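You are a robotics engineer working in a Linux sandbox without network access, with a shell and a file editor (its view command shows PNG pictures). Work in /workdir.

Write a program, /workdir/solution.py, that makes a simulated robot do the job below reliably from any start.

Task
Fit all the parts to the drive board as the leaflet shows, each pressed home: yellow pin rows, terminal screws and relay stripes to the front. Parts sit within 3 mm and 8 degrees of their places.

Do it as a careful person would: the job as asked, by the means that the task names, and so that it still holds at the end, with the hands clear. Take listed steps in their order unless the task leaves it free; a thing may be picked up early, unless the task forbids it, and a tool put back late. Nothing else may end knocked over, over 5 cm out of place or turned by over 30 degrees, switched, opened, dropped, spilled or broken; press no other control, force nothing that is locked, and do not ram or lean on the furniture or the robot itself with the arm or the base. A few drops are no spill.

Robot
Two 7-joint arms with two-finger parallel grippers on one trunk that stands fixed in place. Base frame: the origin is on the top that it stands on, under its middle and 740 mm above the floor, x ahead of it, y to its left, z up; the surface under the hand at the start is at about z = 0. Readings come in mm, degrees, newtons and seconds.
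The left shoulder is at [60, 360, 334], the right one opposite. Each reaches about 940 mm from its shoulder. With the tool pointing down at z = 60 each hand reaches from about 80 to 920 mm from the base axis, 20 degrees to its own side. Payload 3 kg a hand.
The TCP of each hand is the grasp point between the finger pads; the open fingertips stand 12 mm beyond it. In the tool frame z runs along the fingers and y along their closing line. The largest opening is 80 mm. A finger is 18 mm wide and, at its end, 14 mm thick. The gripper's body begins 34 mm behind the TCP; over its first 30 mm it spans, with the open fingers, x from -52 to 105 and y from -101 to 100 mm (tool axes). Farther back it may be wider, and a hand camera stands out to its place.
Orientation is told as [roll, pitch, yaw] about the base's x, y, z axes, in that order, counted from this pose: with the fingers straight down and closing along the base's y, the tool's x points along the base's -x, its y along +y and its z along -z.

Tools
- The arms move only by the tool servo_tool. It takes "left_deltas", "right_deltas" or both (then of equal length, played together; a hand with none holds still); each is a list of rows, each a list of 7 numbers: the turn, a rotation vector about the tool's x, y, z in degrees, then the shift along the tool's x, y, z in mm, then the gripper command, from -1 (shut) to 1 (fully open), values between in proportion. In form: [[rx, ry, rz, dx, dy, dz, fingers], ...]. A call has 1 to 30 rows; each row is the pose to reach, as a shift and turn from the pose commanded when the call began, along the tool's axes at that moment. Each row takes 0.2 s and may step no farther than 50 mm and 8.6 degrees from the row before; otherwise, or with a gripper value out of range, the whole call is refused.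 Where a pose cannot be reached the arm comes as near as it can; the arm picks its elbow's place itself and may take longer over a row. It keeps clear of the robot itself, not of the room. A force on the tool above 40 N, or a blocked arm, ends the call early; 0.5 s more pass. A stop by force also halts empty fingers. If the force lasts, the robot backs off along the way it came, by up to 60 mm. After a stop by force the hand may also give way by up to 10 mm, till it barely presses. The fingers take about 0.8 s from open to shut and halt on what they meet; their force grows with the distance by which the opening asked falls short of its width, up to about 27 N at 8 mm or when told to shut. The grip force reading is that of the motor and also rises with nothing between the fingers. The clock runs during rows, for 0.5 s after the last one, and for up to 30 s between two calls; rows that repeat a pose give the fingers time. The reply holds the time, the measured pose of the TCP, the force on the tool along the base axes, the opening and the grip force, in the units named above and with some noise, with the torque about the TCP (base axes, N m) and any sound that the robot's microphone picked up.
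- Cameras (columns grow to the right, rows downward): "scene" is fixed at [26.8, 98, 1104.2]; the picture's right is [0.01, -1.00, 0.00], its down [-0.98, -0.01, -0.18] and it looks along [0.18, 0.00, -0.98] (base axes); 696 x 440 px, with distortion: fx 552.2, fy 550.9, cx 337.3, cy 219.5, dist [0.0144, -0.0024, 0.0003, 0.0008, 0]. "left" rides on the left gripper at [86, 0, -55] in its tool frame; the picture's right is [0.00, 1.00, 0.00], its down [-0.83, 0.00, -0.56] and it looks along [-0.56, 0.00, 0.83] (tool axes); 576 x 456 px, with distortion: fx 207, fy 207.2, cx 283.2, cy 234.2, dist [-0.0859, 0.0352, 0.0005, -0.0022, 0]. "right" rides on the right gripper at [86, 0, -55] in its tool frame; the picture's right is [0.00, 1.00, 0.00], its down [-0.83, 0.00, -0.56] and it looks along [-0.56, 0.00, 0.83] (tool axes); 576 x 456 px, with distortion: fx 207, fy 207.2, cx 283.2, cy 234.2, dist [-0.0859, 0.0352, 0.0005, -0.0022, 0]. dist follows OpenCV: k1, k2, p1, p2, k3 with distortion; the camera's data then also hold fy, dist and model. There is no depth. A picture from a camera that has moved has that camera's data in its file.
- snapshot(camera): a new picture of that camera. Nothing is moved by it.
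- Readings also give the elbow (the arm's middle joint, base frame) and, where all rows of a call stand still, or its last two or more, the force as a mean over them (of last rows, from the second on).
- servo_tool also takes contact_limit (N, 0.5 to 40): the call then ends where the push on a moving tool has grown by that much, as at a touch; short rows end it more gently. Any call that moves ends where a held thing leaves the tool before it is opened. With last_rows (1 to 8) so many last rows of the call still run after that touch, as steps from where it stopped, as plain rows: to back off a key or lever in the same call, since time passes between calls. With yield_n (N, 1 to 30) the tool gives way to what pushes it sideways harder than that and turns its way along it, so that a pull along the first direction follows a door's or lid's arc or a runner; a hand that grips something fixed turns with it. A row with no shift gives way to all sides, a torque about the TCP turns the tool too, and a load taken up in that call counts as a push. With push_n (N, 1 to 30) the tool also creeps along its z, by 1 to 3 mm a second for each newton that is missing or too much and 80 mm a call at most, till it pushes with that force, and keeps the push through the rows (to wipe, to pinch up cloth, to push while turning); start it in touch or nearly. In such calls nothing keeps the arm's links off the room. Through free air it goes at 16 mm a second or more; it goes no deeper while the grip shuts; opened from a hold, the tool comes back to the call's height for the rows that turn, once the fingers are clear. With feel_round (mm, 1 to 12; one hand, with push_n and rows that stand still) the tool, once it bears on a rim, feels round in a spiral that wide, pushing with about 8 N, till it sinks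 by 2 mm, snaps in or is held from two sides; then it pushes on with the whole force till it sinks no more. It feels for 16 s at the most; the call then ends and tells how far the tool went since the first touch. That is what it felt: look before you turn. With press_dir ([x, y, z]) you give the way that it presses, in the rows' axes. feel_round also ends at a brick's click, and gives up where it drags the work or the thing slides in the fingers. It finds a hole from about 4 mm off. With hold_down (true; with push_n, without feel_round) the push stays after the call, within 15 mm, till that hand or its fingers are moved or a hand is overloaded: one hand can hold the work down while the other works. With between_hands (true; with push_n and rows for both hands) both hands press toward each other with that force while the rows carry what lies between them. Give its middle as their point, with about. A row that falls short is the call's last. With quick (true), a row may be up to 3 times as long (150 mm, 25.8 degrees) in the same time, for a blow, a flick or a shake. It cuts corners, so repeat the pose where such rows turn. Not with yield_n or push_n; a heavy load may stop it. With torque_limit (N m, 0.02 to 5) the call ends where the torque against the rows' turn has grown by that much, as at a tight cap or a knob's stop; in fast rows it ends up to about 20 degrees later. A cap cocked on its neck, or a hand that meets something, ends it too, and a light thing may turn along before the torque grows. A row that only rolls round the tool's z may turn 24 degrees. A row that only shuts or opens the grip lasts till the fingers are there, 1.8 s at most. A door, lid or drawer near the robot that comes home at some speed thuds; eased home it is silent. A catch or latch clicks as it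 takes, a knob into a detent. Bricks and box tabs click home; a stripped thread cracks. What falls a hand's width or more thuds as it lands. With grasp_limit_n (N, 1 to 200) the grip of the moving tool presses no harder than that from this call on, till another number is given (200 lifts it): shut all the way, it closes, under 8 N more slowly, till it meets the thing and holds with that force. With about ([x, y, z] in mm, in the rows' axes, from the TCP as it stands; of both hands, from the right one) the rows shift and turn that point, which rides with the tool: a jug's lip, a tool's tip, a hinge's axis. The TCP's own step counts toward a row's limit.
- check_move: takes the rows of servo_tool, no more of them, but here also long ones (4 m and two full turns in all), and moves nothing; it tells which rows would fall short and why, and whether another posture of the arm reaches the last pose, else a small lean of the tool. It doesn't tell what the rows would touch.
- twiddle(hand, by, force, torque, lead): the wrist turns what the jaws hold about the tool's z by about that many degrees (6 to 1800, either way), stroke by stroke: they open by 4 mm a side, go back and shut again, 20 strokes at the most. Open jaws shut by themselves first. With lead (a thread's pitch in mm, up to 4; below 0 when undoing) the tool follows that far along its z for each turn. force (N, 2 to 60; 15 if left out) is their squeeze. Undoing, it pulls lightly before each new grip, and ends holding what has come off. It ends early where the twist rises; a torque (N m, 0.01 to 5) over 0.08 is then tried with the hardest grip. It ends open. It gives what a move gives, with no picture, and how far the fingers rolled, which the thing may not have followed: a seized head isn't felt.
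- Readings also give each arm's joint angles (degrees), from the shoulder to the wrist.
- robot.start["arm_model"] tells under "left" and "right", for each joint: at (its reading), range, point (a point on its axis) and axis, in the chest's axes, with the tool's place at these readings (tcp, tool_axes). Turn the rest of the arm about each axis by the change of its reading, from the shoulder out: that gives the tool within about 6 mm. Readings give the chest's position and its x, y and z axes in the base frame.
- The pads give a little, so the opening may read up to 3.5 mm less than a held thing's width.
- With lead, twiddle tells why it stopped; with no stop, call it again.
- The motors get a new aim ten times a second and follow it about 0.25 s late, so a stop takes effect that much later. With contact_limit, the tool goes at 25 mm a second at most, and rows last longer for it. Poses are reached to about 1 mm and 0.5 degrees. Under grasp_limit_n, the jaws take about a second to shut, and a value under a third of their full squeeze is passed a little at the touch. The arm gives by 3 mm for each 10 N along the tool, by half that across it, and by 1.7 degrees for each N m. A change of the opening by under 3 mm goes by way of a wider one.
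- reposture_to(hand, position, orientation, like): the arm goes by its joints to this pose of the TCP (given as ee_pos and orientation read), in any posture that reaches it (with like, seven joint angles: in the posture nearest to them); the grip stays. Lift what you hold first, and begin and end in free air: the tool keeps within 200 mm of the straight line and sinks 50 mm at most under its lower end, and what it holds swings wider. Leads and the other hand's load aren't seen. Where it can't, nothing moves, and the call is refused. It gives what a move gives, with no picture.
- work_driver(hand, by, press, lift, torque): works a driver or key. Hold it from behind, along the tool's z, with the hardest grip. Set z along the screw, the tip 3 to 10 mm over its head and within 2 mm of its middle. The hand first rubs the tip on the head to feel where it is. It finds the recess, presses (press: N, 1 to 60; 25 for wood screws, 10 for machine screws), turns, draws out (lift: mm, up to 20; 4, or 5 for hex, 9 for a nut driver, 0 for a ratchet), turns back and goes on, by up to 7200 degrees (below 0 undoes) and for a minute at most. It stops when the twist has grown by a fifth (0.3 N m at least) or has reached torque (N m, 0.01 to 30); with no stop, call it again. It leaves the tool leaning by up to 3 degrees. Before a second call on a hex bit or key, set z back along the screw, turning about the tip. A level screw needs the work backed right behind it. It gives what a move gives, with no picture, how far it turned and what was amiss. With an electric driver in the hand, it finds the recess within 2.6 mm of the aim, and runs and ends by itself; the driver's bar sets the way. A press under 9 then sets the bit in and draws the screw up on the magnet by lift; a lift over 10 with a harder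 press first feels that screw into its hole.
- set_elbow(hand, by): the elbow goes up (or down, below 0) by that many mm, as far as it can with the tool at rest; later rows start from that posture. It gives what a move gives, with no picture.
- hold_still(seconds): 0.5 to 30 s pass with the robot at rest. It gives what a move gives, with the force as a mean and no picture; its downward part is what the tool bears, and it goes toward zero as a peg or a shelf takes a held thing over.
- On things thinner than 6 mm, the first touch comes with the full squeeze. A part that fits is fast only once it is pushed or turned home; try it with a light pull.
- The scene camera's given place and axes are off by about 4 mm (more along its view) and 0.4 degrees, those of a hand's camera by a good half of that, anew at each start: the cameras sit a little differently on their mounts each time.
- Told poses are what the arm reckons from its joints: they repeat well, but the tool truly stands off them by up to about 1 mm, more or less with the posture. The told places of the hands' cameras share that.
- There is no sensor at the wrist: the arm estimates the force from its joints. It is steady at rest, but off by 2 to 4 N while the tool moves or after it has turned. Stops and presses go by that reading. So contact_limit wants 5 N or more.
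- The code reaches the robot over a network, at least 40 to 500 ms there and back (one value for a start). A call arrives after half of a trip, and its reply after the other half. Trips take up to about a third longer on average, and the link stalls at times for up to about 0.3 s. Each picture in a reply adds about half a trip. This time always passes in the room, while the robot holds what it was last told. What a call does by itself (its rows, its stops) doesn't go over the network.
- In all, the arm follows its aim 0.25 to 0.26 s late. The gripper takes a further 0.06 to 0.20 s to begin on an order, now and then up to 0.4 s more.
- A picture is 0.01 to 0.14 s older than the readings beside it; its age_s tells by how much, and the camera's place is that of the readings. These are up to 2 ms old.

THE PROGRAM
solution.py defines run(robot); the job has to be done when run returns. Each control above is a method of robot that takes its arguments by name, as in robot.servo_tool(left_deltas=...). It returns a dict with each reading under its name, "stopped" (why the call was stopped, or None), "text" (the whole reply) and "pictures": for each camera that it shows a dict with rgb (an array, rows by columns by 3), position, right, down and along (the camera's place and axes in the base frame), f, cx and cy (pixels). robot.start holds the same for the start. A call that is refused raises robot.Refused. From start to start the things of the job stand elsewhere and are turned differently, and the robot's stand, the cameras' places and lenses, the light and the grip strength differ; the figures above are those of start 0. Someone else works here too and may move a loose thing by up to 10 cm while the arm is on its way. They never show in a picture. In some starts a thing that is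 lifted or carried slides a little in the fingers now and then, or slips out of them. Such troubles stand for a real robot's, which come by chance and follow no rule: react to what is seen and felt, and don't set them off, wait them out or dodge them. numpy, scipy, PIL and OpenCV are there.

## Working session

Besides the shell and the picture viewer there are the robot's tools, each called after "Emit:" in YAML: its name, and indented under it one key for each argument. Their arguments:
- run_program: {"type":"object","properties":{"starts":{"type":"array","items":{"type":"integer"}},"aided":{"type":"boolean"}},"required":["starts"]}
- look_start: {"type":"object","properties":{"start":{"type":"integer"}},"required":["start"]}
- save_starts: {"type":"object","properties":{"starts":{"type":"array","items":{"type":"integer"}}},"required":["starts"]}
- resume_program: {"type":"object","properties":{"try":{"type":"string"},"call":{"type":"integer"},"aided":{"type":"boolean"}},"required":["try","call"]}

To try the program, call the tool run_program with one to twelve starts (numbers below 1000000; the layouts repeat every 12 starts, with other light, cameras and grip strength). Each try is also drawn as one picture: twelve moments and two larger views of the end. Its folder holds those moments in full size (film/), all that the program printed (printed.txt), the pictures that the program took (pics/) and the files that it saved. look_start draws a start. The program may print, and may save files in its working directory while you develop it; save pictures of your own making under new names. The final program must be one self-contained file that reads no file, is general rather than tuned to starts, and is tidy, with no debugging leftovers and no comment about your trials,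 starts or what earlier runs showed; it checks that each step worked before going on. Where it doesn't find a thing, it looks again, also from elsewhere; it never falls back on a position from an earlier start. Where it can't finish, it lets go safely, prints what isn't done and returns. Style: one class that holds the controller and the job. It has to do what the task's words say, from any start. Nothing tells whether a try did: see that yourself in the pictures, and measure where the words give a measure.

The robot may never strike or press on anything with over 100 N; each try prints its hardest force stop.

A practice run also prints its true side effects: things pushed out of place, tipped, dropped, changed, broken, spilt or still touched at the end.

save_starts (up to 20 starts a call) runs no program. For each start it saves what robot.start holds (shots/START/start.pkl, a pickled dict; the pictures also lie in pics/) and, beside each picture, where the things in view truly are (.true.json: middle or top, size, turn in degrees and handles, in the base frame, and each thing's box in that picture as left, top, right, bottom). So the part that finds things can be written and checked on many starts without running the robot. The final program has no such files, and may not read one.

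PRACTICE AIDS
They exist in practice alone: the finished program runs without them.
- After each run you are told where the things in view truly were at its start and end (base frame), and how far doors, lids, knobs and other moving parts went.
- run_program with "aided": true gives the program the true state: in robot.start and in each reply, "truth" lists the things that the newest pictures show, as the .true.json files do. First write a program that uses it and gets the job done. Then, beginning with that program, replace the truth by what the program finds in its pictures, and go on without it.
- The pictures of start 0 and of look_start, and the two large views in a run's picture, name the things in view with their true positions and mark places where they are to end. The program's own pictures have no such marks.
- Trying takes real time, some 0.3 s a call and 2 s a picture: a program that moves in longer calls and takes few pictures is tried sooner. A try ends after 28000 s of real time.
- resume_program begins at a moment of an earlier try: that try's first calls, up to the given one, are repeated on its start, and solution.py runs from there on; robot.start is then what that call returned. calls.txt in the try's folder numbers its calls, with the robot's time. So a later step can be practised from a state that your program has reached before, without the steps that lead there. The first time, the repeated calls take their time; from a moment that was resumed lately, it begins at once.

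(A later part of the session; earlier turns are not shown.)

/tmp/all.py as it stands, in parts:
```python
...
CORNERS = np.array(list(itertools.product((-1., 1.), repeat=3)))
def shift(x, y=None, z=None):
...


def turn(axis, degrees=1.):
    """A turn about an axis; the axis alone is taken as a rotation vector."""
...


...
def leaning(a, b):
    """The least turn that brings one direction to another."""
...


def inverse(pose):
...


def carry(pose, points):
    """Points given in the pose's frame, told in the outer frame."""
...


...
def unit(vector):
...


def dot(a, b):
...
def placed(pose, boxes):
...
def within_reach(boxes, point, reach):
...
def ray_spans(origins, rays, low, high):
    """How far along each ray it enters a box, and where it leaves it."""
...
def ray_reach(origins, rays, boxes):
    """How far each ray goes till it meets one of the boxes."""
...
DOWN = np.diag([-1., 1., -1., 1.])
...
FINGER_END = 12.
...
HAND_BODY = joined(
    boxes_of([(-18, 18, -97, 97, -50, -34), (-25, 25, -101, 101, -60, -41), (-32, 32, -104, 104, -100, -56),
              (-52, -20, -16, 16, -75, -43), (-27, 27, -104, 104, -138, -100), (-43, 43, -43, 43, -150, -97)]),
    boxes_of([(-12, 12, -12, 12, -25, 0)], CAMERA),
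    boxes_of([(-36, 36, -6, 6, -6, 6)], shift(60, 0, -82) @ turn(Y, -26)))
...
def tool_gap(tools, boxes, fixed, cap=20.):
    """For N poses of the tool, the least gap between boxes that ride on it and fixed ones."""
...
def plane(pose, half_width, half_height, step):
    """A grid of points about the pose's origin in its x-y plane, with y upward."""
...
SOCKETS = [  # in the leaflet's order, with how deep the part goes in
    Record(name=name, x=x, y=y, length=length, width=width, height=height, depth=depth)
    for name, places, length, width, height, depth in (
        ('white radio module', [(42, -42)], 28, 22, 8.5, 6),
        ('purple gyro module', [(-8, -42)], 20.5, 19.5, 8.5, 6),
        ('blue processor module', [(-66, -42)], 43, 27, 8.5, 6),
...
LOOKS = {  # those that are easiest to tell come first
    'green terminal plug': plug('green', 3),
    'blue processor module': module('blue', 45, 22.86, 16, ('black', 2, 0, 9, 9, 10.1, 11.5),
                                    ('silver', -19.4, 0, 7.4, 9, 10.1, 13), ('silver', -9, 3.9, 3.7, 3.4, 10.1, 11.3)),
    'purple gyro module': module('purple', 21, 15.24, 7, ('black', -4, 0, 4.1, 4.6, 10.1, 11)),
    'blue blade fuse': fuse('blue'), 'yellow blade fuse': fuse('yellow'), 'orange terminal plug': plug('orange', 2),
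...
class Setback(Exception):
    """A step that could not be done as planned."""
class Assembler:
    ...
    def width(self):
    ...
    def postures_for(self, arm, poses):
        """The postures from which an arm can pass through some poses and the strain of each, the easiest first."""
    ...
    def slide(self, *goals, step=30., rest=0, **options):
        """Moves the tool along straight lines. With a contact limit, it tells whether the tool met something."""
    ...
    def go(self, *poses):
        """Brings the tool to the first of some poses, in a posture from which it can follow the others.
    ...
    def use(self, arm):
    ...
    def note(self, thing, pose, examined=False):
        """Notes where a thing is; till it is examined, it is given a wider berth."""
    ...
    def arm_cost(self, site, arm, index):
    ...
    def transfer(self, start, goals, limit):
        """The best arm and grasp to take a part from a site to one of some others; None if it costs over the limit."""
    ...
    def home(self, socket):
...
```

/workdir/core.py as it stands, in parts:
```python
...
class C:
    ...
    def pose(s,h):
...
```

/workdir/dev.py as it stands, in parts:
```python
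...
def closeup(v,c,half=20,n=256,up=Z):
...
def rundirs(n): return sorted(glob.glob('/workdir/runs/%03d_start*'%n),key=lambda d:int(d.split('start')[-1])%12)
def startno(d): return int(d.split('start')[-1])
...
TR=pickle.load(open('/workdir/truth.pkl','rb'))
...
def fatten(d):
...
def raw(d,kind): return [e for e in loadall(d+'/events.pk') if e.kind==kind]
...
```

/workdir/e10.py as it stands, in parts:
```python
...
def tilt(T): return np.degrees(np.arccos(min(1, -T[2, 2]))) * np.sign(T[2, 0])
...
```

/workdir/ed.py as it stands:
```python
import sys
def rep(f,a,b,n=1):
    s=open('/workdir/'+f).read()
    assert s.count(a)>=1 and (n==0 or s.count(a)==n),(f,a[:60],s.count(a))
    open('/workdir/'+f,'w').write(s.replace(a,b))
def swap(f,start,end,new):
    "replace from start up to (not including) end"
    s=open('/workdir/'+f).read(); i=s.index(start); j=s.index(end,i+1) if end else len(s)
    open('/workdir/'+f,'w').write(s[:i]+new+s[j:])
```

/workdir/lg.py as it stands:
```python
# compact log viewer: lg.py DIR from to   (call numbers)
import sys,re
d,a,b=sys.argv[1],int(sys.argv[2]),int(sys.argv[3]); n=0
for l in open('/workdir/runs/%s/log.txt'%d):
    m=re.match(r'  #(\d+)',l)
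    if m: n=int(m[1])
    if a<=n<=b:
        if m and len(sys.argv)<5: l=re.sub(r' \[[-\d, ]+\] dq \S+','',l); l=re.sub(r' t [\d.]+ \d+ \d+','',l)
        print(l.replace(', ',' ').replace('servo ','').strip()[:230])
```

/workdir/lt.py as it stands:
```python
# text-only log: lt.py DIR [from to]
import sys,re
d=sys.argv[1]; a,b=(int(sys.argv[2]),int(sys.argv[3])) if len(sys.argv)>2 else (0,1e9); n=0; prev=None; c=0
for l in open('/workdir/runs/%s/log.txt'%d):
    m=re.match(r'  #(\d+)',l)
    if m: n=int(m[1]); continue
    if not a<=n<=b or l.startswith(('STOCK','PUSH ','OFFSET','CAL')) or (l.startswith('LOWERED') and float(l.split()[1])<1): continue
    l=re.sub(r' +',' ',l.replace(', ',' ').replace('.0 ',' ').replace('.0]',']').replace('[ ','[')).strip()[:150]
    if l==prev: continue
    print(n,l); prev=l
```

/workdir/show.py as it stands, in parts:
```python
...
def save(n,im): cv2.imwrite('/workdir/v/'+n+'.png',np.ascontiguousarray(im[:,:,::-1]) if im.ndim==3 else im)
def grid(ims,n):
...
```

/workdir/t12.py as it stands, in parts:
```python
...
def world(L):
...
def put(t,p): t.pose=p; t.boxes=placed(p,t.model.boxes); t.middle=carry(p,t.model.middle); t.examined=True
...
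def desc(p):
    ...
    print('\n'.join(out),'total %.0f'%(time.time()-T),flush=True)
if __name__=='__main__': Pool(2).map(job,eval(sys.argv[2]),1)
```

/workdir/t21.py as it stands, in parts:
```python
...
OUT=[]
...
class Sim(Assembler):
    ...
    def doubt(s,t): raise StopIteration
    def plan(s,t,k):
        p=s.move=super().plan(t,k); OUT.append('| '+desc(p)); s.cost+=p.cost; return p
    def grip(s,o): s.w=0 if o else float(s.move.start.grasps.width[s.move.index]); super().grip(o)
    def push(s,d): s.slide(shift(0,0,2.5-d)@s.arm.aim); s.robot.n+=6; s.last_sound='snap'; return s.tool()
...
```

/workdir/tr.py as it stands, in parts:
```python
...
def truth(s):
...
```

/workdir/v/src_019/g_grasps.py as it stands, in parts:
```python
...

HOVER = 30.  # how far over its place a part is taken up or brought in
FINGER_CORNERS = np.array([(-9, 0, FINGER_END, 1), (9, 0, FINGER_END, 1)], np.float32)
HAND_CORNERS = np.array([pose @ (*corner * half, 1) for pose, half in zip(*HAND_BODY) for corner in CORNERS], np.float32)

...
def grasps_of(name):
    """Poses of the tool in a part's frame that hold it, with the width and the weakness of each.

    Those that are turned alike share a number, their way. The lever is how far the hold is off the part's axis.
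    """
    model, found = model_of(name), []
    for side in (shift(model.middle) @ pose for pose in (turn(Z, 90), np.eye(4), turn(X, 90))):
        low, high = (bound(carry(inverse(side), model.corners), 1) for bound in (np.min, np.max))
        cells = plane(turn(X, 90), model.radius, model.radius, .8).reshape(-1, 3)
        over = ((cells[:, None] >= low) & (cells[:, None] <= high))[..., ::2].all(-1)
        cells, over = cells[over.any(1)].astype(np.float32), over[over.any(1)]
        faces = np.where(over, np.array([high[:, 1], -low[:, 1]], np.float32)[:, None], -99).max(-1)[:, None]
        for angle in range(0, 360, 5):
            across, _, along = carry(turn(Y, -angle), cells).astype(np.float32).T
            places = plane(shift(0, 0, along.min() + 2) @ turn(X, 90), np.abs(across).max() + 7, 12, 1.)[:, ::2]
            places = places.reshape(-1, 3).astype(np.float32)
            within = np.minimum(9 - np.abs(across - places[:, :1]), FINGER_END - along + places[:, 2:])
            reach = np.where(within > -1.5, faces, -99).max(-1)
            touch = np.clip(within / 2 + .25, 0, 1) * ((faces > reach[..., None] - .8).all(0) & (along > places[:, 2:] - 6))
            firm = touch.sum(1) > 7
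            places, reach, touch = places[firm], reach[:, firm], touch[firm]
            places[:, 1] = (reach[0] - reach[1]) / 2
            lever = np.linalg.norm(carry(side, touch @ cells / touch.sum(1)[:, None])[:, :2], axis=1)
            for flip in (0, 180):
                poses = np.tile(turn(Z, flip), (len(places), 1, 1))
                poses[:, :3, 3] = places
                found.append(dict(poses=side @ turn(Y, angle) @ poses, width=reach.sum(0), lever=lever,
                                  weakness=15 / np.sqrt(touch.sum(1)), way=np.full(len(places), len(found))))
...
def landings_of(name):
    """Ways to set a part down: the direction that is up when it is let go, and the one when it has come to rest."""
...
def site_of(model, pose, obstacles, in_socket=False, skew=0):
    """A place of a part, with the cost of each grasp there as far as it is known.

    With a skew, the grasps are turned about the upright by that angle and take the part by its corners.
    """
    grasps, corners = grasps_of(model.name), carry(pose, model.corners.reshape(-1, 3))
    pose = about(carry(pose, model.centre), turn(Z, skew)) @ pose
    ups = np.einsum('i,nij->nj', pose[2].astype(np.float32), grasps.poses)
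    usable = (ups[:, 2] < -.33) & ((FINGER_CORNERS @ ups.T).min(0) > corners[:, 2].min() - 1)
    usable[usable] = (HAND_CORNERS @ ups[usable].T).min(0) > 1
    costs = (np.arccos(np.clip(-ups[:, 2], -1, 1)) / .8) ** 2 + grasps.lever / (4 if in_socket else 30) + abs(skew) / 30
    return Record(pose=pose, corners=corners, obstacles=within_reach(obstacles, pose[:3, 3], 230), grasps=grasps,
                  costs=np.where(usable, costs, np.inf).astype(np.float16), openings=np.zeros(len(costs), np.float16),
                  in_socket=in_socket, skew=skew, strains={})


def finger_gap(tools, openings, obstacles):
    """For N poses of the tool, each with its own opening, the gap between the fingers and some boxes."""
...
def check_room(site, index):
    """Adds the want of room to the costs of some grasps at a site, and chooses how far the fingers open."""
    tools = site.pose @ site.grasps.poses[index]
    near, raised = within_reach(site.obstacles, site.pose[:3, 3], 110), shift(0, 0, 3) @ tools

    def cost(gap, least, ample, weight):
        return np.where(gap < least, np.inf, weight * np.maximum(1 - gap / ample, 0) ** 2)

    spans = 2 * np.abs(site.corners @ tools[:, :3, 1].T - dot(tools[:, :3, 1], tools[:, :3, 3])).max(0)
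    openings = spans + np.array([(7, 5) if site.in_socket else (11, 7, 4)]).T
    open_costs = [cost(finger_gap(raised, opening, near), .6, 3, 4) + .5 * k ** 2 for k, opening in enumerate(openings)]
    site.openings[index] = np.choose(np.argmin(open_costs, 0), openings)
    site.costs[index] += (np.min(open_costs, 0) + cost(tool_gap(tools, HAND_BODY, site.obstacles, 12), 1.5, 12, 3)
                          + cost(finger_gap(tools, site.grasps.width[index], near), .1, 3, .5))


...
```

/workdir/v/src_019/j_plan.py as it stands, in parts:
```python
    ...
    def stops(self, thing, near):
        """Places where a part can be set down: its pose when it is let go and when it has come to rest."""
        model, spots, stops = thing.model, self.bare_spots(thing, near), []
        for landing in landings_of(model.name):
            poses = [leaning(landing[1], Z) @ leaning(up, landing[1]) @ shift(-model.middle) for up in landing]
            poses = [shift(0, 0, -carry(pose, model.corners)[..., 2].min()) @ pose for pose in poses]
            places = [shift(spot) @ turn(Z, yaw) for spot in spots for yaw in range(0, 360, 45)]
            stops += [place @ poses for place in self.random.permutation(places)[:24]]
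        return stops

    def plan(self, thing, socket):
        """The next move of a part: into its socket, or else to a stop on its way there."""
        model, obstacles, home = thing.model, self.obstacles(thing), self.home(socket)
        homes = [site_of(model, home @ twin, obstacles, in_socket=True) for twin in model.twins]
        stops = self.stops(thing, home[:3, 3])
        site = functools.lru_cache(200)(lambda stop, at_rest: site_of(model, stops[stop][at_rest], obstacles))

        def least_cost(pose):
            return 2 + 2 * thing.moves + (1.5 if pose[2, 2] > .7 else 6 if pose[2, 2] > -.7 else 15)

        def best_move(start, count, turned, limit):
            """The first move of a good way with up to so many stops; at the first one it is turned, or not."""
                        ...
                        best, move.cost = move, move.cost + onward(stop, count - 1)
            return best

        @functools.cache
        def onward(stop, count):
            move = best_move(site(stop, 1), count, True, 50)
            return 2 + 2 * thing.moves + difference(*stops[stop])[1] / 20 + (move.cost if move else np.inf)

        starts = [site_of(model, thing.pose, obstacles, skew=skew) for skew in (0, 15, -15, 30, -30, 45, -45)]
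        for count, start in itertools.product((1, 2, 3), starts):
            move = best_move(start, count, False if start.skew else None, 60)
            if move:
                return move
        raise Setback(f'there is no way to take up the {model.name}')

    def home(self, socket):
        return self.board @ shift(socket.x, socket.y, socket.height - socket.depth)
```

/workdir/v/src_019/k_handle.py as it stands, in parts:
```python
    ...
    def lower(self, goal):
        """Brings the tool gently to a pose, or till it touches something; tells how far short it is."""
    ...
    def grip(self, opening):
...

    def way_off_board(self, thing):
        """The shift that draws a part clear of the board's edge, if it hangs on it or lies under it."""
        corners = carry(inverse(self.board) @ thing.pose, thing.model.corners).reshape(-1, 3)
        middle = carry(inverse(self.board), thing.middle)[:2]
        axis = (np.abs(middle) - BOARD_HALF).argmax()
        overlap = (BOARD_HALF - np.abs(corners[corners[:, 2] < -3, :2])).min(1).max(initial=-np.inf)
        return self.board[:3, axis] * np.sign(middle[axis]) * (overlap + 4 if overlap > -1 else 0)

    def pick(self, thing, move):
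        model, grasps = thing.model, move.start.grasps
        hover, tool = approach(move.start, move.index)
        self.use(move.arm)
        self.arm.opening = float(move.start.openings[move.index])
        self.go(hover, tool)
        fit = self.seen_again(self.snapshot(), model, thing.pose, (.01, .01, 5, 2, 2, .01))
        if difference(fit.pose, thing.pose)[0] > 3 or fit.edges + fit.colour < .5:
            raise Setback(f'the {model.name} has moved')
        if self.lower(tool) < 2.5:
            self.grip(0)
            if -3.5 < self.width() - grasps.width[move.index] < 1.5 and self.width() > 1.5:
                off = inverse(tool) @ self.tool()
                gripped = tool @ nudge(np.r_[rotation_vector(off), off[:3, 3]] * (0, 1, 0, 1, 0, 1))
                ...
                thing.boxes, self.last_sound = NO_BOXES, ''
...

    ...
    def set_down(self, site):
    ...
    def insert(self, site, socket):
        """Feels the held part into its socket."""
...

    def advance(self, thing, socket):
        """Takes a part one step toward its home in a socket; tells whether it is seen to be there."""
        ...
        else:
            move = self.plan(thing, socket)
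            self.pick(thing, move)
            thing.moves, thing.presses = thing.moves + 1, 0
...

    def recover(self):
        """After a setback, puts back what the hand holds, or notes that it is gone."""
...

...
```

View /workdir/v/a.png

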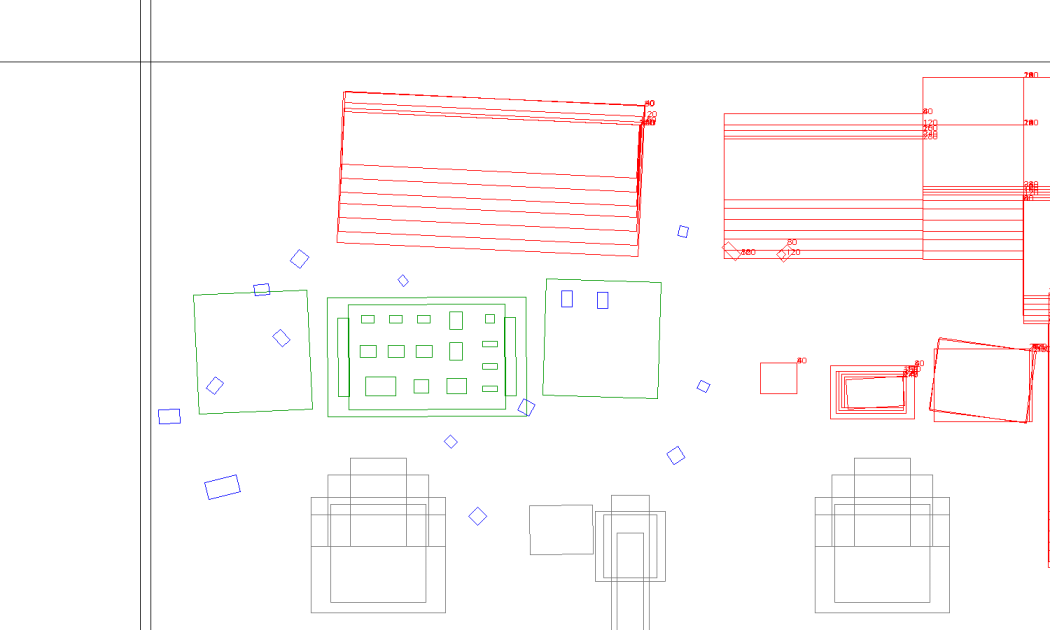

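```bash
cd /workdir; cat > a.py <<'E'
from t12 import *
j=world(8); t=min(j.things,key=lambda t:np.hypot(*(t.middle[:2]-(382,742))))
for p,h in zip(*j.pads): print(carry(p,CORNERS*h)[1::2].round(1).tolist())
print([ (x['name'],x['centre'],x.get('size'),x['yaw']) for x in TR[8] if x['name'] not in LOOKS])
print([x for x in TR[8] if x['centre'][1]>730])
print(t.pose); print(j.walls[0][:,:3,3],j.walls[1])
for y in (-6.35,6.35): print(carry(t.pose,[(0,y,0),(0,y,6),(0,y*1.2,10)]))
j=world(4)
for p,h in zip(*j.pads): print(carry(p,CORNERS*h)[1::2].round(1).tolist())
ims=[]
for d in rundirs(15):
    L=startno(d)%12
    for l,xy in ((8,(382,742)),(4,(160,161)),(2,(412,191))):
        if l==L:
            f=fatten(d)
            for e in raw(d,'part'):
                if np.hypot(*(np.array(e.truth['centre'][:2])-xy))<5:
                    for v in f(e.views):
                        im=closeup(v,e.truth['centre'],25,280).astype(float); ims.append((255*np.clip(im/np.percentile(im,99.5),0,1)**.7).astype(np.uint8))
save('a',grid(ims,4))
E
python3 a.py
```

```text
[[401.4, 158.0, 14.5], [401.4, -4.0, 14.5], [237.4, 158.0, 14.5], [237.4, -4.0, 14.5]]
[[454.2, 533.4, 14.5], [289.4, 539.8, 14.5], [460.7, 698.3, 14.5], [295.9, 704.7, 14.5]]
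[('leaflet', [609.0, 351.0, 133.0], [420.0, 193.0, 265.0], -94.0), ('module pad', [376.0, 621.0, 7.0], [160.0, 164.0, 14.0], -92.0), ('slotted pad', [320.0, 78.0, 8.0], [160.0, 164.0, 15.0], -90.0), ('leaflet', [554.0, -295.0, 133.0], [420.0, 193.0, 265.0], -90.0), ('new cell', [290.0, -155.0, 37.0], [18.0, 18.0, 65.0], 60.0), ('green cell', [284.0, -309.0, 42.0], [18.0, 18.0, 65.0], -40.0), ('black clamp knob', [270.0, -295.0, 92.0], [28.0, 28.0, 16.0], -90.0)]
[{'name': 'red driver module', 'centre': [382.0, 741.0, -2.0], 'size': [21.0, 15.0, 22.0], 'yaw': 180.0, 'tilt': 170, 'foot_top_z': [-14.0, 10.0]}]
[[ -1.    -0.01   0.04 381.41]
 [ -0.02   0.96  -0.27 744.59]
 [ -0.03  -0.27  -0.96   9.59]
 [  0.     0.     0.     1.  ]]
[[  300.   -382.6  -100. ]
 [ 1120.      0.   1000. ]
 [  300.   1124.9   900. ]
 [  300.  -1139.   1000. ]] [[1200.  1117.4  100. ]
 [ 380.  1500.  1000. ]
 [1200.   375.1 1100. ]
 [1200.   361.  1000. ]]
[[381.49 738.48  11.31]
 [381.7  736.86   5.54]
 [381.86 734.55   2.04]]
[[381.32 750.71   7.86]
 [381.54 749.08   2.09]
 [381.66 749.22  -2.1 ]]
[[177.9, 29.6, 14.5], [168.3, 192.5, 14.5], [343.6, 39.4, 14.5], [334.0, 202.2, 14.5]]
[[188.4, 567.4, 14.5], [186.8, 731.7, 14.5], [352.8, 568.9, 14.5], [351.3, 733.3, 14.5]]
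```

View /workdir/v/a.png

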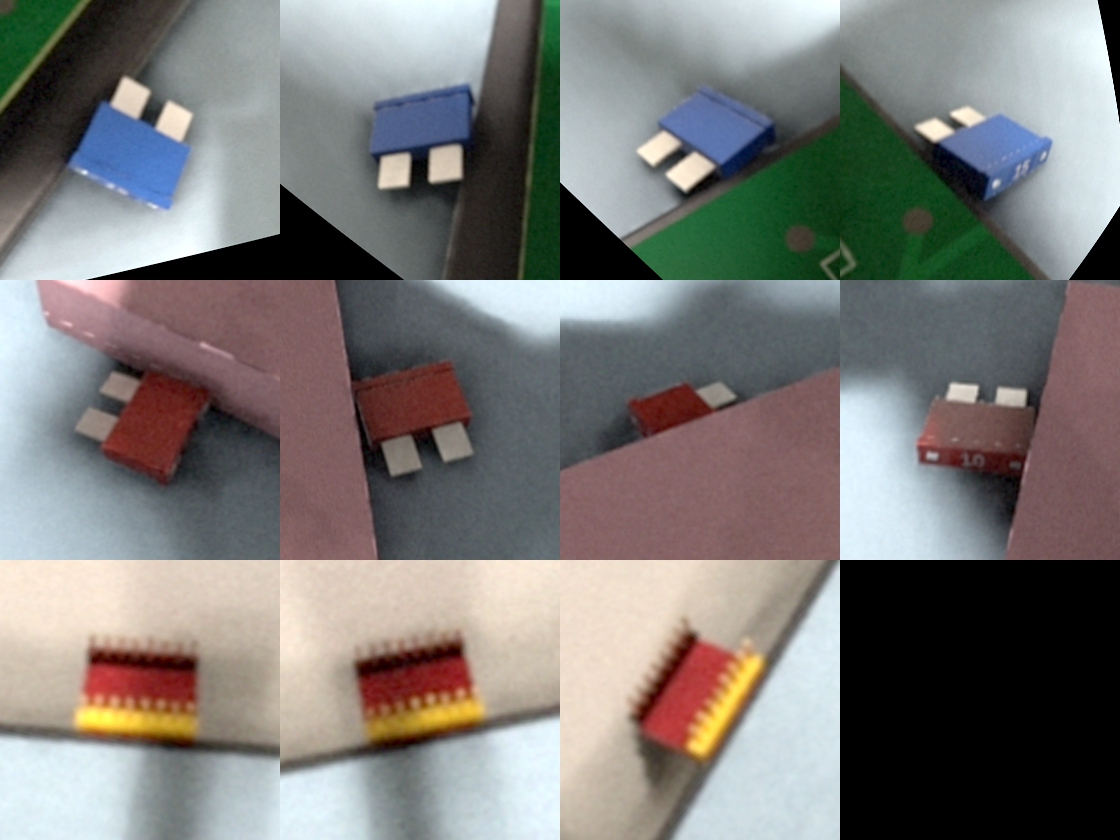

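```bash
cd /workdir; cat > a.py <<'E'
from ed import *
rep('src/g_grasps.py',"firm = touch.sum(1) > 7","firm = touch.sum(1) > 4")
rep('src/g_grasps.py',"over = ((cells[:, None] >= low) & (cells[:, None] <= high))[..., ::2].all(-1)","over = ((cells[:, None] >= low - .1) & (cells[:, None] < high + .1))[..., ::2].all(-1)")
open('src/g_grasps.py','a').write('''

def strokes_for(model, pose, push, obstacles, random):
    """Ways to push a part along with one fingertip: the cost, the tool's first pose and the opening, the best first."""
    way, part = unit(push), placed(pose, model.blocks)
    frame = shift(carry(pose, model.centre)) @ leaning(X, way)
    cells = plane(frame @ shift(-40, 0, 0) @ turn(Y, 90), model.radius, model.radius, 1.).reshape(-1, 3)
    cells = cells[np.isfinite(ray_reach(cells, way + 0 * cells, part))]
    obstacles, part = within_reach(obstacles, pose[:3, 3], 300), placed(pose, model.boxes)
    stages = [shift(share * push) for share in np.linspace(0, 1, int(push @ way / 20) + 2)]

    def rated(trials):
        """A trial is a row of the tool's angles, the fingertip's place, and the opening, signed for the finger."""
        tools, tips, openings = np.tile(frame, (len(trials), 1, 1)), carry(frame, trials[:, 3:6]), np.abs(trials[:, 6])
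        axes = tools[:, :3, :3] = frame[:3, :3] @ Rotation.from_euler('ZYX', trials[:, :3], True).as_matrix() @ DOWN[:3, :3]
        tools[:, :3, 3] = tips - axes[..., 2] * FINGER_END - axes[..., 1] * np.copysign(openings / 2 + 7, trials[:, 6])[:, None]
        met = np.less(*ray_spans((cells - tips[:, None]) @ axes, (way @ axes)[:, None], (-8, -6, -20), (8, 6, -1)))
        aside = np.linalg.norm(met @ carry(inverse(frame), cells)[:, 1:], axis=1) / (met.sum(1) + 1e-9)
        facing = np.abs(way @ axes)[:, :2].max(1)
        fingers = np.min([finger_gap(stage @ tools, openings, obstacles) for stage in stages], 0)
        body = np.min([tool_gap(stage @ tools, HAND_BODY, obstacles, 12) for stage in stages], 0)
        wants = (.6 - fingers, 2 - body, 2.5 - finger_gap(tools, openings, part), 40 * (.85 - facing), (aside - 3) / 20,
                 (1 - met.sum(1) / 4) * np.linalg.norm(trials[:, 4:6], axis=1) / 4)
        costs = 15 / np.sqrt(met.sum(1) + 1e-9) + aside / 2 + 30 * (1 - facing) + 3 * (1 - body / 12) ** 2
        return np.maximum(wants, 0).sum(0), costs, tools, openings

    low, high = np.array([(-180, -50, -35, -model.radius - 14, -12, -10, -79), (180, 50, 35, -10, 12, 10, 79)])
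    trials, faults = random.uniform(low, high, (1500, 7)), None
    for spread in np.geomspace(.12, .01, 16):
        faults = rated(trials)[0]
        trials = trials[np.argsort(faults)[:150]] if len(trials) > 600 else trials.reshape(-1, 4, 7)[range(150), faults.reshape(-1, 4).argmin(1)]
        steps = random.normal(size=(150, 4, 7)) * spread * np.minimum(high - low, 120) * np.arange(4)[:, None] / 2
        trials = np.clip(trials[:, None] + steps, low, high).reshape(-1, 7)
    faults, *found = rated(trials[::4])
    return sorted((stroke for fault, *stroke in zip(faults, *found) if fault < .5), key=lambda stroke: stroke[0])
''')
E
python3 a.py; cat > t22.py <<'E'
from t12 import *
def prep(L,xy):
    j=world(L); t=min(j.things,key=lambda t:np.hypot(*(t.middle[:2]-xy)))
    for u in j.things: u.setbacks=0
    for s in SOCKETS:
        if s.name==t.model.name: break
        u=next(u for u in j.things if u.model.name==s.name and not u.socket); put(u,j.home(s)); u.socket=s
    return j,t,s
if __name__=='__main__':
  for L,xy,push in ((8,(382,742),(120,0,0)),(8,(382,742),(-120,0,0)),(7,(449,-76),(-60,0,0)),(4,(160,161),(-15,26,0))):
    j,t,s=prep(L,xy); push=np.array(push,float); t0=time.time()
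    S=strokes_for(t.model,t.pose,push,j.obstacles(t),j.random); print(L,push,len(S),time.time()-t0)
    for c,T,o in S[:4]: print('  ',round(c,1),T[:3,3],Rotation.from_matrix((T@DOWN)[:3,:3]).as_euler('ZYX',True),round(o),[j.postures_for(a,[shift(0,0,30)@T,T,shift(push)@T])[1].min(initial=np.inf).round() for a in j.arms])
    t0=time.time(); site=site_of(t.model,shift(push)@t.pose,j.obstacles(t)); m=j.transfer(site,[site],30); print('  then',m and desc(m),time.time()-t0)
E
timeout 550 python3 t22.py
```

```text
8 [120.   0.   0.] 0 2.9776418209075928
  then None 1.0942730903625488
8 [-120.    0.    0.] 0 2.1342663764953613
  then None 0.6376755237579346
7 [-60.   0.   0.] 8 4.892575263977051
   5.3 [436.21 -81.57  16.94] [-77.17  -6.9    3.35] 57 [111.0, 117.0]
   6.3 [421.61 -73.33  22.33] [-82.59   2.52  -2.47] 78 [inf, inf]
   8.2 [421.86 -77.14  25.26] [-78.49  -3.41   2.68] 79 [130.0, 135.0]
   10.2 [438.64 -63.94  22.5 ] [-92.09   8.36  10.95] 47 [inf, inf]
  then l x c1.2 w1.0 [5 0.1 s24]>[5 0.1 s24] @[389 -76   0] t0 0.6954300403594971
4 [-15.  26.   0.] 28 1.1505317687988281
   8.9 [201.56 148.15  30.3 ] [100.58   1.79 -19.58] 79 [178.0, inf]
   9.3 [150.07 175.27  27.81] [-167.58    4.7   -18.2 ] 68 [inf, inf]
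   9.7 [154.25 163.07  18.96] [-169.04    2.56   -6.9 ] 47 [inf, inf]
   9.9 [160.71  99.5   14.61] [0.61 2.98 0.58] 67 [121.0, 15.0]
  then None 0.4102747440338135
```

```bash
cd /workdir; cat > a.py <<'E'
from ed import *
rep('src/g_grasps.py',"(faces > reach[..., None] - .8)","(faces > reach[..., None] - 1)")
swap('src/g_grasps.py','def strokes_for',None,'''def strokes_for(model, pose, push, obstacles, random):
    """Ways to push a part along with one fingertip: the cost, the tool's first pose and the opening, the best first."""
    way, part = unit(push), placed(pose, model.boxes)
    frame, obstacles = shift(carry(pose, model.centre)) @ leaning(X, way), within_reach(obstacles, pose[:3, 3], 230)
    cells = plane(frame @ shift(-40, 0, 0) @ turn(Y, 90), model.radius, model.radius, 1.).reshape(-1, 3)
    cells = cells[np.isfinite(ray_reach(cells, way + 0 * cells, placed(pose, model.blocks)))]

    def rated(trials, stages):
        """A trial is a row of the tool's angles, the fingertip's place, and the opening, signed for the finger."""
        tools, tips, openings = np.tile(frame, (len(trials), 1, 1)), carry(frame, trials[:, 3:6]), np.abs(trials[:, 6])
        axes = frame[:3, :3] @ Rotation.from_euler('ZYX', trials[:, :3], True).as_matrix() @ DOWN[:3, :3]
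        tools[:, :3, :3], sideways = axes, np.copysign(openings / 2 + 7, trials[:, 6])
        tools[:, :3, 3] = tips - axes[..., 2] * FINGER_END - axes[..., 1] * sideways[:, None]
        met = np.less(*ray_spans((cells - tips[:, None]) @ axes, (way @ axes)[:, None], (-8, -6, -20), (8, 6, -1)))
        aside = np.linalg.norm(met @ carry(inverse(frame), cells)[:, 1:], axis=1) / (met.sum(1) + 1e-9)
        askew = 1 - np.abs(way @ axes)[:, :2].max(1)
        track = [shift(share * push) @ tools for share in np.linspace(0, 1, stages)]
        fingers = np.min([finger_gap(stage, openings, obstacles) for stage in track], 0)
        body = np.min([tool_gap(stage, HAND_BODY, obstacles, 12) for stage in track], 0)
        faults = (.6 - fingers, 1.5 - body, 2.5 - finger_gap(tools, openings, part), 40 * (askew - .15),
                  (1 - met.sum(1) / 2) * np.linalg.norm(trials[:, 4:6], axis=1) / 4)
        costs = 15 / np.sqrt(met.sum(1) + 1) + aside / 2 + 30 * askew + 3 * (1 - body / 12) ** 2
        return np.maximum(faults, 0).sum(0), costs, tools, openings

    low, high = np.array([(-360, -50, -35, -model.radius - 14, -12, -10, -79), (360, 50, 35, -10, 12, 10, 79)])
    trials = random.uniform(low, high, (120, 8, 7))
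    for spread in np.geomspace(3, .3, 30):
        faults, costs = rated(trials.reshape(-1, 7), 1)[:2]
        best = trials[range(len(trials)), (faults + np.maximum(costs, 8) / 20).reshape(len(trials), -1).argmin(1)]
        steps = random.normal(size=trials.shape) * spread * (5, 4, 4, 1, 1, 1, 8) * np.linspace(0, 1, 8)[:, None]
        trials = np.clip(best[:, None] + steps, low, high)
    return sorted((stroke for fault, *stroke in zip(*rated(best, 8)) if fault < .1), key=lambda stroke: stroke[0])
''')
E
python3 a.py; timeout 550 python3 t22.py
```

```text
8 [120.   0.   0.] 4 1.8118219375610352
   16.8 [401.25 715.72  25.6 ] [ 82.07 -27.58 -12.71] 78 [135.0, inf]
   16.9 [401.38 719.99  28.28] [ 87.57 -30.26 -16.19] 79 [inf, inf]
   18.1 [399.82 724.36  28.57] [ 95.85 -30.39 -16.49] 79 [inf, inf]
   18.5 [398.09 724.9   32.13] [ 98.2  -30.96 -21.56] 75 [inf, inf]
  then None 1.4750730991363525
8 [-120.    0.    0.] 1 1.770435094833374
   17.7 [372.14 715.34  25.08] [ 98.42 -28.48  11.21] 76 [21.0, inf]
  then None 0.847327709197998
7 [-60.   0.   0.] 9 4.648514747619629
   7.0 [420.09 -71.01  16.29] [73.17  5.47 -3.23] 79 [71.0, 65.0]
   7.3 [422.91 -82.22  23.71] [-78.41  -7.04   2.33] 78 [88.0, 100.0]
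   7.5 [420.66 -68.42  21.68] [-89.62   4.63   7.14] 79 [inf, inf]
   7.8 [422.23 -69.64  32.17] [-93.23   4.92  -5.2 ] 79 [inf, inf]
  then l x c1.2 w1.0 [5 0.1 s24]>[5 0.1 s24] @[389 -76   0] t0 0.6730914115905762
4 [-15.  26.   0.] 62 1.4074938297271729
   7.7 [153.05 160.57  14.71] [12.97 -5.1   2.44] 28 [inf, inf]
   7.7 [153.64 158.01  15.47] [14.15 -1.54  4.11] 28 [inf, inf]
   7.9 [167.23 119.32  22.29] [ 20.74   2.41 -18.89] 32 [inf, inf]
   7.9 [151.05 176.22  14.99] [-168.12    0.65   -1.86] 69 [inf, inf]
  then None 0.4054555892944336
```

```bash
cd /workdir; cat > a.py <<'E'
from t22 import *
j,t,s=prep(8,(382,742))
true=shift(382,741.3,-1.8)@turn(Z,180)@turn(X,190)@shift(-t.model.middle); print(true.round(2))
for P in (t.pose,true):
  S=site_of(t.model,shift(-120,0,0)@P,j.obstacles(t)); g=S.grasps; idx=np.flatnonzero(np.isfinite(S.costs))
  T=S.pose@g.poses[idx]; b=tool_gap(T,HAND_BODY,S.obstacles,12); f=finger_gap(T,g.width[idx],S.obstacles)
  m=np.minimum(b-1.5,f-.1)
  for k in np.argsort(-m)[:8]: print(tilt(T[k]).round(1),T[k][:3,3],b[k].round(1),f[k].round(1),g.weakness[idx[k]].round(1),g.width[idx[k]].round(1),j.arm_cost(S,j.arms[0],idx[k]))
  print()
E
python3 a.py
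```

```text
[[ -1.     0.    -0.   382.  ]
 [  0.     0.98  -0.17 743.24]
 [  0.    -0.17  -0.98   9.18]
 [  0.     0.     0.     1.  ]]
-34.3 [261.57 728.87  15.74] 1.2 0.0 6.5 20.3 2.2475260158503656
54.2 [261.39 731.89  19.38] 0.6 2.4 6.0 20.3 2.2256860926480457
-34.3 [261.5  730.52  16.86] 0.2 1.1 6.5 20.3 2.2475260158503656
54.2 [261.39 732.7   18.79] -0.2 1.6 5.0 20.3 2.2256860926480457
54.2 [261.31 733.06  21.  ] -0.5 1.2 6.6 20.3 2.2256860926480457
54.2 [261.31 733.87  20.42] -1.3 0.4 6.3 20.3 2.2256860926480457
-34.3 [261.42 732.17  17.99] -1.5 2.3 6.5 20.3 2.2475260158503656
-29.3 [261.63 726.73  15.13] -1.6 -0.5 7.2 20.3 2.006115050392527

55.0 [262.   731.94  20.63] 2.2 2.9 7.2 18.5 2.213222489558526
55.0 [262.   732.76  20.05] 1.4 2.1 7.0 18.5 2.213222489558526
55.0 [262.   730.79  18.99] 1.1 3.0 6.8 20.3 2.213222489558526
55.0 [262.   733.57  19.48] 0.6 1.2 7.0 18.5 2.213222489558526
-35.0 [262.   731.46  17.49] 0.4 2.5 6.8 20.3 2.218028253603457
-30.0 [262.   726.12  14.49] 0.1 -0.4 7.0 20.3 1.9916830968217987
-35.0 [262.   732.03  16.67] -0.2 1.7 5.7 20.3 2.218028253603457
-30.0 [262.   726.62  13.62] -0.4 -1.3 6.0 20.3 1.9916830968217987
```

```bash
cd /workdir; cat > a.py <<'E'
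from ed import *
rep('src/g_grasps.py','''    site.costs[index] += (np.min(open_costs, 0) + cost(tool_gap(tools, HAND_BODY, site.obstacles, 12), 1.5, 12, 3)
''','''    body = tool_gap(tools, HAND_BODY, site.obstacles, 12)
    site.costs[index] += (np.min(open_costs, 0) + cost(body, .3, 12, 3) + cost(body, .3, 2.5, 6)
''')
rep('src/g_grasps.py','''    usable[usable] = (HAND_CORNERS @ ups[usable].T).min(0) > 1''','''    usable[usable] = (HAND_CORNERS @ ups[usable].T).min(0) > 0''')
rep('src/g_grasps.py','''HOVER = 30.  # how far over its place a part is taken up or brought in
''','''HOVER = 30.  # how far over its place a part is taken up or brought in
WEAK = 5.  # the weakness of a grasp that holds a part by a corner or by its pins
''')
rep('src/j_plan.py','''        for landing in landings_of(model.name):
''','''        as_it_lies = thing.pose[2, :3], max(model.rests, key=lambda up: up @ thing.pose[2, :3])
        for landing in landings_of(model.name) + [as_it_lies] * bool(np.dot(*as_it_lies) < .99):
''')
swap('src/j_plan.py','    def plan(','        model, obstacles, home','''    def plan(self, thing, socket, skews):
        """The next move of a part: into its socket, or else to a stop on its way there. None if there is none."""
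''')
swap('src/j_plan.py','        starts = [site_of','    def home(','''        starts = [site_of(model, thing.pose, obstacles, skew=skew) for skew in skews]
        moves = (best_move(start, count, False if start.skew else None, 60) for count in (1, 2, 3) for start in starts)
        return next(filter(None, moves), None)

    def pushes_for(self, thing, length, limit):
        """Shifts of a length along the ground after which taking a part up costs less than a limit, the best first."""
        obstacles, found = self.obstacles(thing), []
        for angle in range(0, 360, 15):
            push = length * turn(Z, angle)[:3, 0]
            track = np.array([shift(share * push) @ thing.pose for share in np.linspace(0, 1, length // 5)])
            gaps = tool_gap(shift(0, 0, 2) @ track, thing.model.blocks, obstacles)
            if gaps.min() > min(gaps[0], 0) - .5:
                site = site_of(thing.model, track[-1], obstacles)
                move = self.transfer(site, [site], limit)
                found += [(move.cost + max(gaps[-1], 2) / 4, push)] if move else []
        return sorted(found, key=lambda option: option[0])

    def plan_shove(self, thing, limit):
        """A stroke of one fingertip that pushes a part to where it can be taken up. None if there is none."""
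        for length in (40, 70, 120):
            strokes = []
            for onward, push in (self.pushes_for(thing, length, limit) * 4)[:10]:
                for cost, tool, opening in strokes_for(thing.model, thing.pose, push, self.obstacles(thing), self.random)[:25]:
                    way = [shift(0, 0, HOVER) @ tool, tool, shift(push) @ tool, shift(push + HOVER * Z) @ tool]
                    strokes += [Record(arm=arm, way=way, opening=opening, push=push, cost=onward + cost + strain / 25)
                                for arm in self.arms for strain in self.postures_for(arm, way)[1][:1]]
                if len(strokes) > 20:
                    break
            if strokes:
                return min(strokes, key=lambda stroke: stroke.cost)
        return None

''')
rep('src/k_handle.py','''    def way_off_board(''','''    def shove(self, thing, stroke):
        hover, start, end, _ = stroke.way
        self.use(stroke.arm)
        self.arm.opening = float(stroke.opening)
        self.go(*stroke.way)
        if self.lower(start) < 2.5:
            self.slide(end, step=4, contact_limit=12)
            self.slide(shift(-2 * unit(stroke.push)) @ self.arm.aim)
        gone = (self.tool() - start)[:3, 3] @ unit(stroke.push)
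        self.slide(shift(0, 0, HOVER) @ self.arm.aim, step=8)
        self.note(thing, shift(max(gone - 3, 0) * unit(stroke.push)) @ thing.pose)

    def way_off_board(''')
rep('src/k_handle.py','''        if self.lower(tool) < 2.5:
            self.grip(0)''','''        if self.lower(shift(0, 0, -1. * (grasps.weakness[move.index] > WEAK)) @ tool) < 2.5:
            self.grip(0)''')
swap('src/k_handle.py','''        else:
            move = self.plan(thing, socket)''','    def recover','''        else:
            self.move_on(thing, socket)
            thing.moves, thing.presses = thing.moves + 1, 0
        return False

''')
rep('src/k_handle.py','''    def advance(''','''    def move_on(self, thing, socket):
        """Carries a part to its socket or to a stop on its way; one that offers no good hold is pushed free first."""
        move, stroke = self.plan(thing, socket, [0]), None
        if not move or thing.setbacks == 2 or (move.start.grasps.weakness[move.index] > WEAK and not thing.moves):
            stroke = self.plan_shove(thing, 9 if move else 45)
        if stroke:
            return self.shove(thing, stroke)
        move = move or self.plan(thing, socket, [15, -15, 30, -30, 45, -45])
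        if not move:
            raise Setback(f'there is no way to take up the {thing.model.name}')
        self.pick(thing, move)
        return self.insert(move.goal, socket) if move.goal.in_socket else self.set_down(move.goal)

    def advance(''')
rep('t21.py','''    def plan(s,t,k):
        p=s.move=super().plan(t,k); OUT.append('| '+desc(p)); s.cost+=p.cost; return p
''','''    def pick(s,t,p):
        s.move=p; OUT.append('| '+desc(p)); s.cost+=p.cost+25*bool(p.start.skew or p.start.grasps.weakness[p.index]>4.5); super().pick(t,p)
    def shove(s,t,k):
        OUT.append('| SHOVE %s %s c%.1f o%.0f t%.0f'%(k.arm.name[0],k.push.round(),k.cost,k.opening,tilt(k.way[1]))); s.cost+=25; super().shove(t,k); t.true=t.pose
''')
rep('t21.py','[:420]','[:330]')
E
python3 a.py; time timeout 575 python3 t21.py "[8,7,2,6]"
```

```text
L8 purple gyr [197 419   6]  66c 18s | l x c14.0 w2.4 [-15 0.1 s170]>[-15 0.5 s244] !swung
L8 blue proce [147 647   6]  67c 18s | l y c8.6 w1.6 [-0 0.0 s103]>[-0 0.4 s123] !swung
L8 red driver [205 515  11]  69c 17s | l y c8.7 w1.8 [-5 0.0 s116]>[-5 0.2 s131] !swung
L8 red driver [382 742  -1]  135c 67s | SHOVE l [-120.    0.    0.] c44.1 o79 t-36 | l x c41.8 w6.0 [54 7.9 s112]>[-5 0.2 s80] @[224 624  10] t105 !swung | l x c22.4 w2.0 [-20 0.7 s73]>[65 2.1 s104] @[260 104  17] t20 | r y c3.9 w1.8 [-0 0.0 s12]>[0 0.1 s15]
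L8 yellow bla [131 -41   2]  91c 20s | SHOVE l [40.  0.  0.] c9.8 o58 t-15 | r x c18.9 w2.1 [-1 0.2 s48]>[-1 0.2 s13] @[264 113  16] t86 | l x c10.6 w3.3 [-36 2.6 s14]>[50 3.1 s5] !swung
L8 blue blade [438 274   2]  75c 14s | l x c17.8 w2.5 [19 0.9 s26]>[19 0.6 s12] @[408 593  16] t86 !swung | l x c8.6 w3.4 [51 1.7 s36]>[-35 0.8 s7]
L8 green term [358 -43  10]  45c 6s | r x c4.4 w1.3 [15 0.1 s13]>[15 0.1 s14] !swung
L8 black rela [376  78  23]  35c 6s | r x c2.6 w0.7 [-0 0.0 s11]>[-0 0.0 s14] !swung
L8 calls 890 repost 271 slack 2 time 222
L2 purple gyr [246 453  20]  54c 14s | l x c11.2 w2.3 [-5 0.0 s170]>[-5 0.5 s101] !swung
L2 red driver [440 379   8]  100c 34s | l y c18.3 w1.1 [-1 0.0 s14]>[-1 0.0 s128] @[353 383  29] t124 | r y c14.7 w1.6 [-39 0.9 s17]>[50 1.6 s67] @[280 386  20] t35 | r x c3.1 w1.3 [10 0.0 s31]>[10 0.1 s15]
L2 red driver [421 474  11]  74c 18s | l x c10.8 w2.1 [-20 0.9 s43]>[-20 0.2 s29] @[360 392  14] t0 !swung | r y c3.9 w1.8 [10 0.1 s26]>[10 0.3 s13]
L2 red driver [336 522  11]  69c 14s | l x c12.2 w2.0 [-25 0.9 s77]>[-25 0.4 s52] @[328 392  14] t0 !swung | r y c4.3 w1.8 [5 0.0 s20]>[5 0.1 s12]
L2 yellow bla [286 -14   2]  81c 19s | SHOVE l [-35. -20.   0.] c11.9 o74 t6 | l x c20.6 w3.0 [-1 2.1 s12]>[-1 0.2 s14] @[177 -47   2] t86 | l x c10.5 w3.5 [41 2.1 s23]>[-45 1.4 s115] !swung
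L2 blue blade [412 191   6]  50c 14s | l z c20.6 w4.9 [14 0.5 s6]>[14 0.2 s16] @[ 287 -175   21] t92 | r x c9.1 w3.4 [51 2.4 s33]>[-35 1.2 s12]
L2 red blade  [461  20   2]  67c 15s | r x c18.0 w2.6 [-11 0.7 s9]>[-11 0.5 s41] @[273 -81  16] t86 | l x c10.3 w3.5 [41 1.6 s12]>[-45 1.4 s116] !swung
L2 green term [ 478 -123   10]  43c 8s | r y c4.1 w1.0 [-0 0.0 s6]>[-0 0.1 s18] !swung
L2 green term [ 83 -65  10]  44c 10s | l y c5.8 w1.0 [35 0.7 s21]>[35 1.3 s14] !swung
L2 calls 825 repost 157 slack -2 time 199
real	9m35.017s
user	0m0.504s
sys	0m0.054s
```

```bash
cd /workdir; pkill -f t21.py; (python3 t21.py "[4,7,6,5]" > v/t21.txt 2>&1 &) ; python3 lt.py 019_start105 195 262; python3 lg.py 019_start105 208 230 | cut -c1-170
```

```text
198 FIT purple gyro module e0.9 c1.3 r0.63 a0 rest [260.3 605.9 5.7] [-158.2 0. ] TRUE [260 606 5] -158 0
198 PLAN left x c9.5 w2.3 width 21 G [0. 2.7 16.1] [-25 2.2 s57]>[-25 0.7 s73] SOCKET
205 AGAIN d [0. -0.1 -0. ] r [0.2 -0. 0.5] e0.9 c0.3 [260.4 605.9 5.7] [-158.7 0. ] TRUE [260 606 5] -158 0
217 AGAIN held d [0.3 0.3 0.4] r [-0. 1.4 0.1] e2.6 c-0.3 [277.6 247.7 59.7] [-90. 1.6] TRUE [277 248 59] -91 0
225 PUSHED 3.2
225 AGAIN held d [-0.2 -0.1 -0.3] r [-0. 0.5 -0. ] e2.1 c0.2 [278.4 248.1 34.9] [-89.8 0.6] TRUE [278 248 35] -91 1
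234 PUSHED 2.6
234 AGAIN held d [-0.1 0.1 -0.1] r [-0. 0.2 0. ] e2.3 c0.1 [278.1 248.2 35.2] [-90.4 0.4] TRUE [278 248 35] -91 0
242 PUSHED 1.3
242 AGAIN held d [0. -0.1 0. ] r [-0. -0.1 0. ] e2.4 c0.1 [278.2 248.3 35.1] [-89.8 0.6] TRUE [278 249 35] -90 1
251 PUSHED 2.5
251 AGAIN held d [-0.2 -0.4 -0.3] r [-0. 0.3 -0. ] e2.4 c0.1 [278.1 246.5 35. ] [-89.8 0.5] TRUE [278 247 35] -90 1
259 PUSHED 2.5
259 AGAIN held d [0.2 0.3 0.3] r [-0. -0.1 0.1] e2.4 c0 [278.3 249.5 35.3] [-89.9 0.4] TRUE [278 250 35] -90 1
#208 l 1 [260.9 602.8 15.6] [0.1 -24.9 111.8] F [0.2 1.1 1.7] w 20.0 36.4
#209 l 5 [261.2 603.2 45.9] [0.1 -24.9 111.9] F [-0.1 0.8 -0.9] w 20.0 36.0
#210 l 5 [261.6 552.5 100.2] [-15.1 -28.7 124.4] F [1.0 2.9 0.6] w 20.0 36.6
#211 repos l 0 [345.2 519.6 91.2] [-14.2 -18.0 111.4] F [-0.2 2.8 0.5] w 20.0 36.0
#212 reposture_to REFUSED {'hand': '' 'position': array([420. 327.  96.]) 'orientation': array([ -9.  -8. -19.]) 'like': array([  5.   1.   4. 162.  48.  14. -56.])} it f
#213 repos l 0 [405.3 423.2 82.6] [-6.4 -9.2 46.5] F [0.0 -0.5 0.9] w 20.0 35.2
#214 repos l 0 [419.6 326.7 95.8] [-9.3 -8.4 -18.6] F [3.5 -2.1 -0.8] w 20.0 36.5
#215 repos l 0 [347.7 235.5 143.4] [-6.1 -21.2 -146.9] F [4.7 -6.6 -1.5] w 20.0 36.1
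#216 repos l 0 [280.6 247.4 110.2] [-0.4 -24.9 -179.8] F [5.0 -7.2 0.8] w 20.0 35.9
#217 l 3 [280.6 248.1 70.3] [0.0 -24.8 -179.9] F [5.1 -7.6 1.4] w 20.0 35.9
AGAIN held d [0.3 0.3 0.4] r [-0.   1.4  0.1] e2.6 c-0.3 [277.6 247.7  59.7] [-90.    1.6] TRUE [277.0 248.0 59.0] -91.0 0
OFFSET [ 0.2 -0.2  0.2] 4
#219 l 4 [281.5 247.7 49.5] [-0.1 -26.3 -179.8] F [-1.3 1.5 -0.4] w 20.0 35.8
#220 l 4 [280.9 248.1 48.2] [-0.1 -26.3 -179.8] F [-1.1 1.3 -0.7] w 20.0 36.5
PUSH 10 0
#221 l 6 [282.1 248.5 45.9] [-0.1 -26.3 -179.8] F [0.0 -0.3 -0.4] w 20.0 36.1
#222 l 6 [281.8 248.4 45.1] [0.1 -26.2 -179.9] F [1.5 -2.3 7.1] w 20.0 35.7
#223 l 4 [281.8 248.4 45.0] [0.1 -26.3 -179.9] F [-0.9 4.1 15.6] w 20.0 35.5
#224 l 4 [281.8 248.4 45.0] [0.2 -26.4 180.0] F [-3.7 0.7 19.4] w 20.0 36.1
#225 l 3 [281.8 248.4 45.1] [0.0 -26.3 -179.8] F [0.8 -0.1 0.4] w 20.0 36.1
PUSHED 3.2
AGAIN held d [-0.2 -0.1 -0.3] r [-0.   0.5 -0. ] e2.1 c0.2 [278.4 248.1  34.9] [-89.8   0.6] TRUE [278.0 248.0 35.0] -91.0 1
#227 l 3 [282.0 248.5 48.8] [-0.1 -26.3 -179.8] F [0.7 0.6 -0.8] w 20.0 36.1
#228 l 1 [279.6 248.0 49.6] [-0.1 -27.0 -179.8] F [1.1 -0.6 -0.5] w 20.0 36.0
#229 l 4 [279.9 248.2 47.6] [-0.1 -27.0 -179.8] F [0.5 -0.6 1.0] w 20.0 36.5
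PUSH 10 0
#230 l 6 [281.7 248.4 45.4] [-0.1 -26.6 179.7] F [1.8 0.3 2.1] w 20.0 35.7
```

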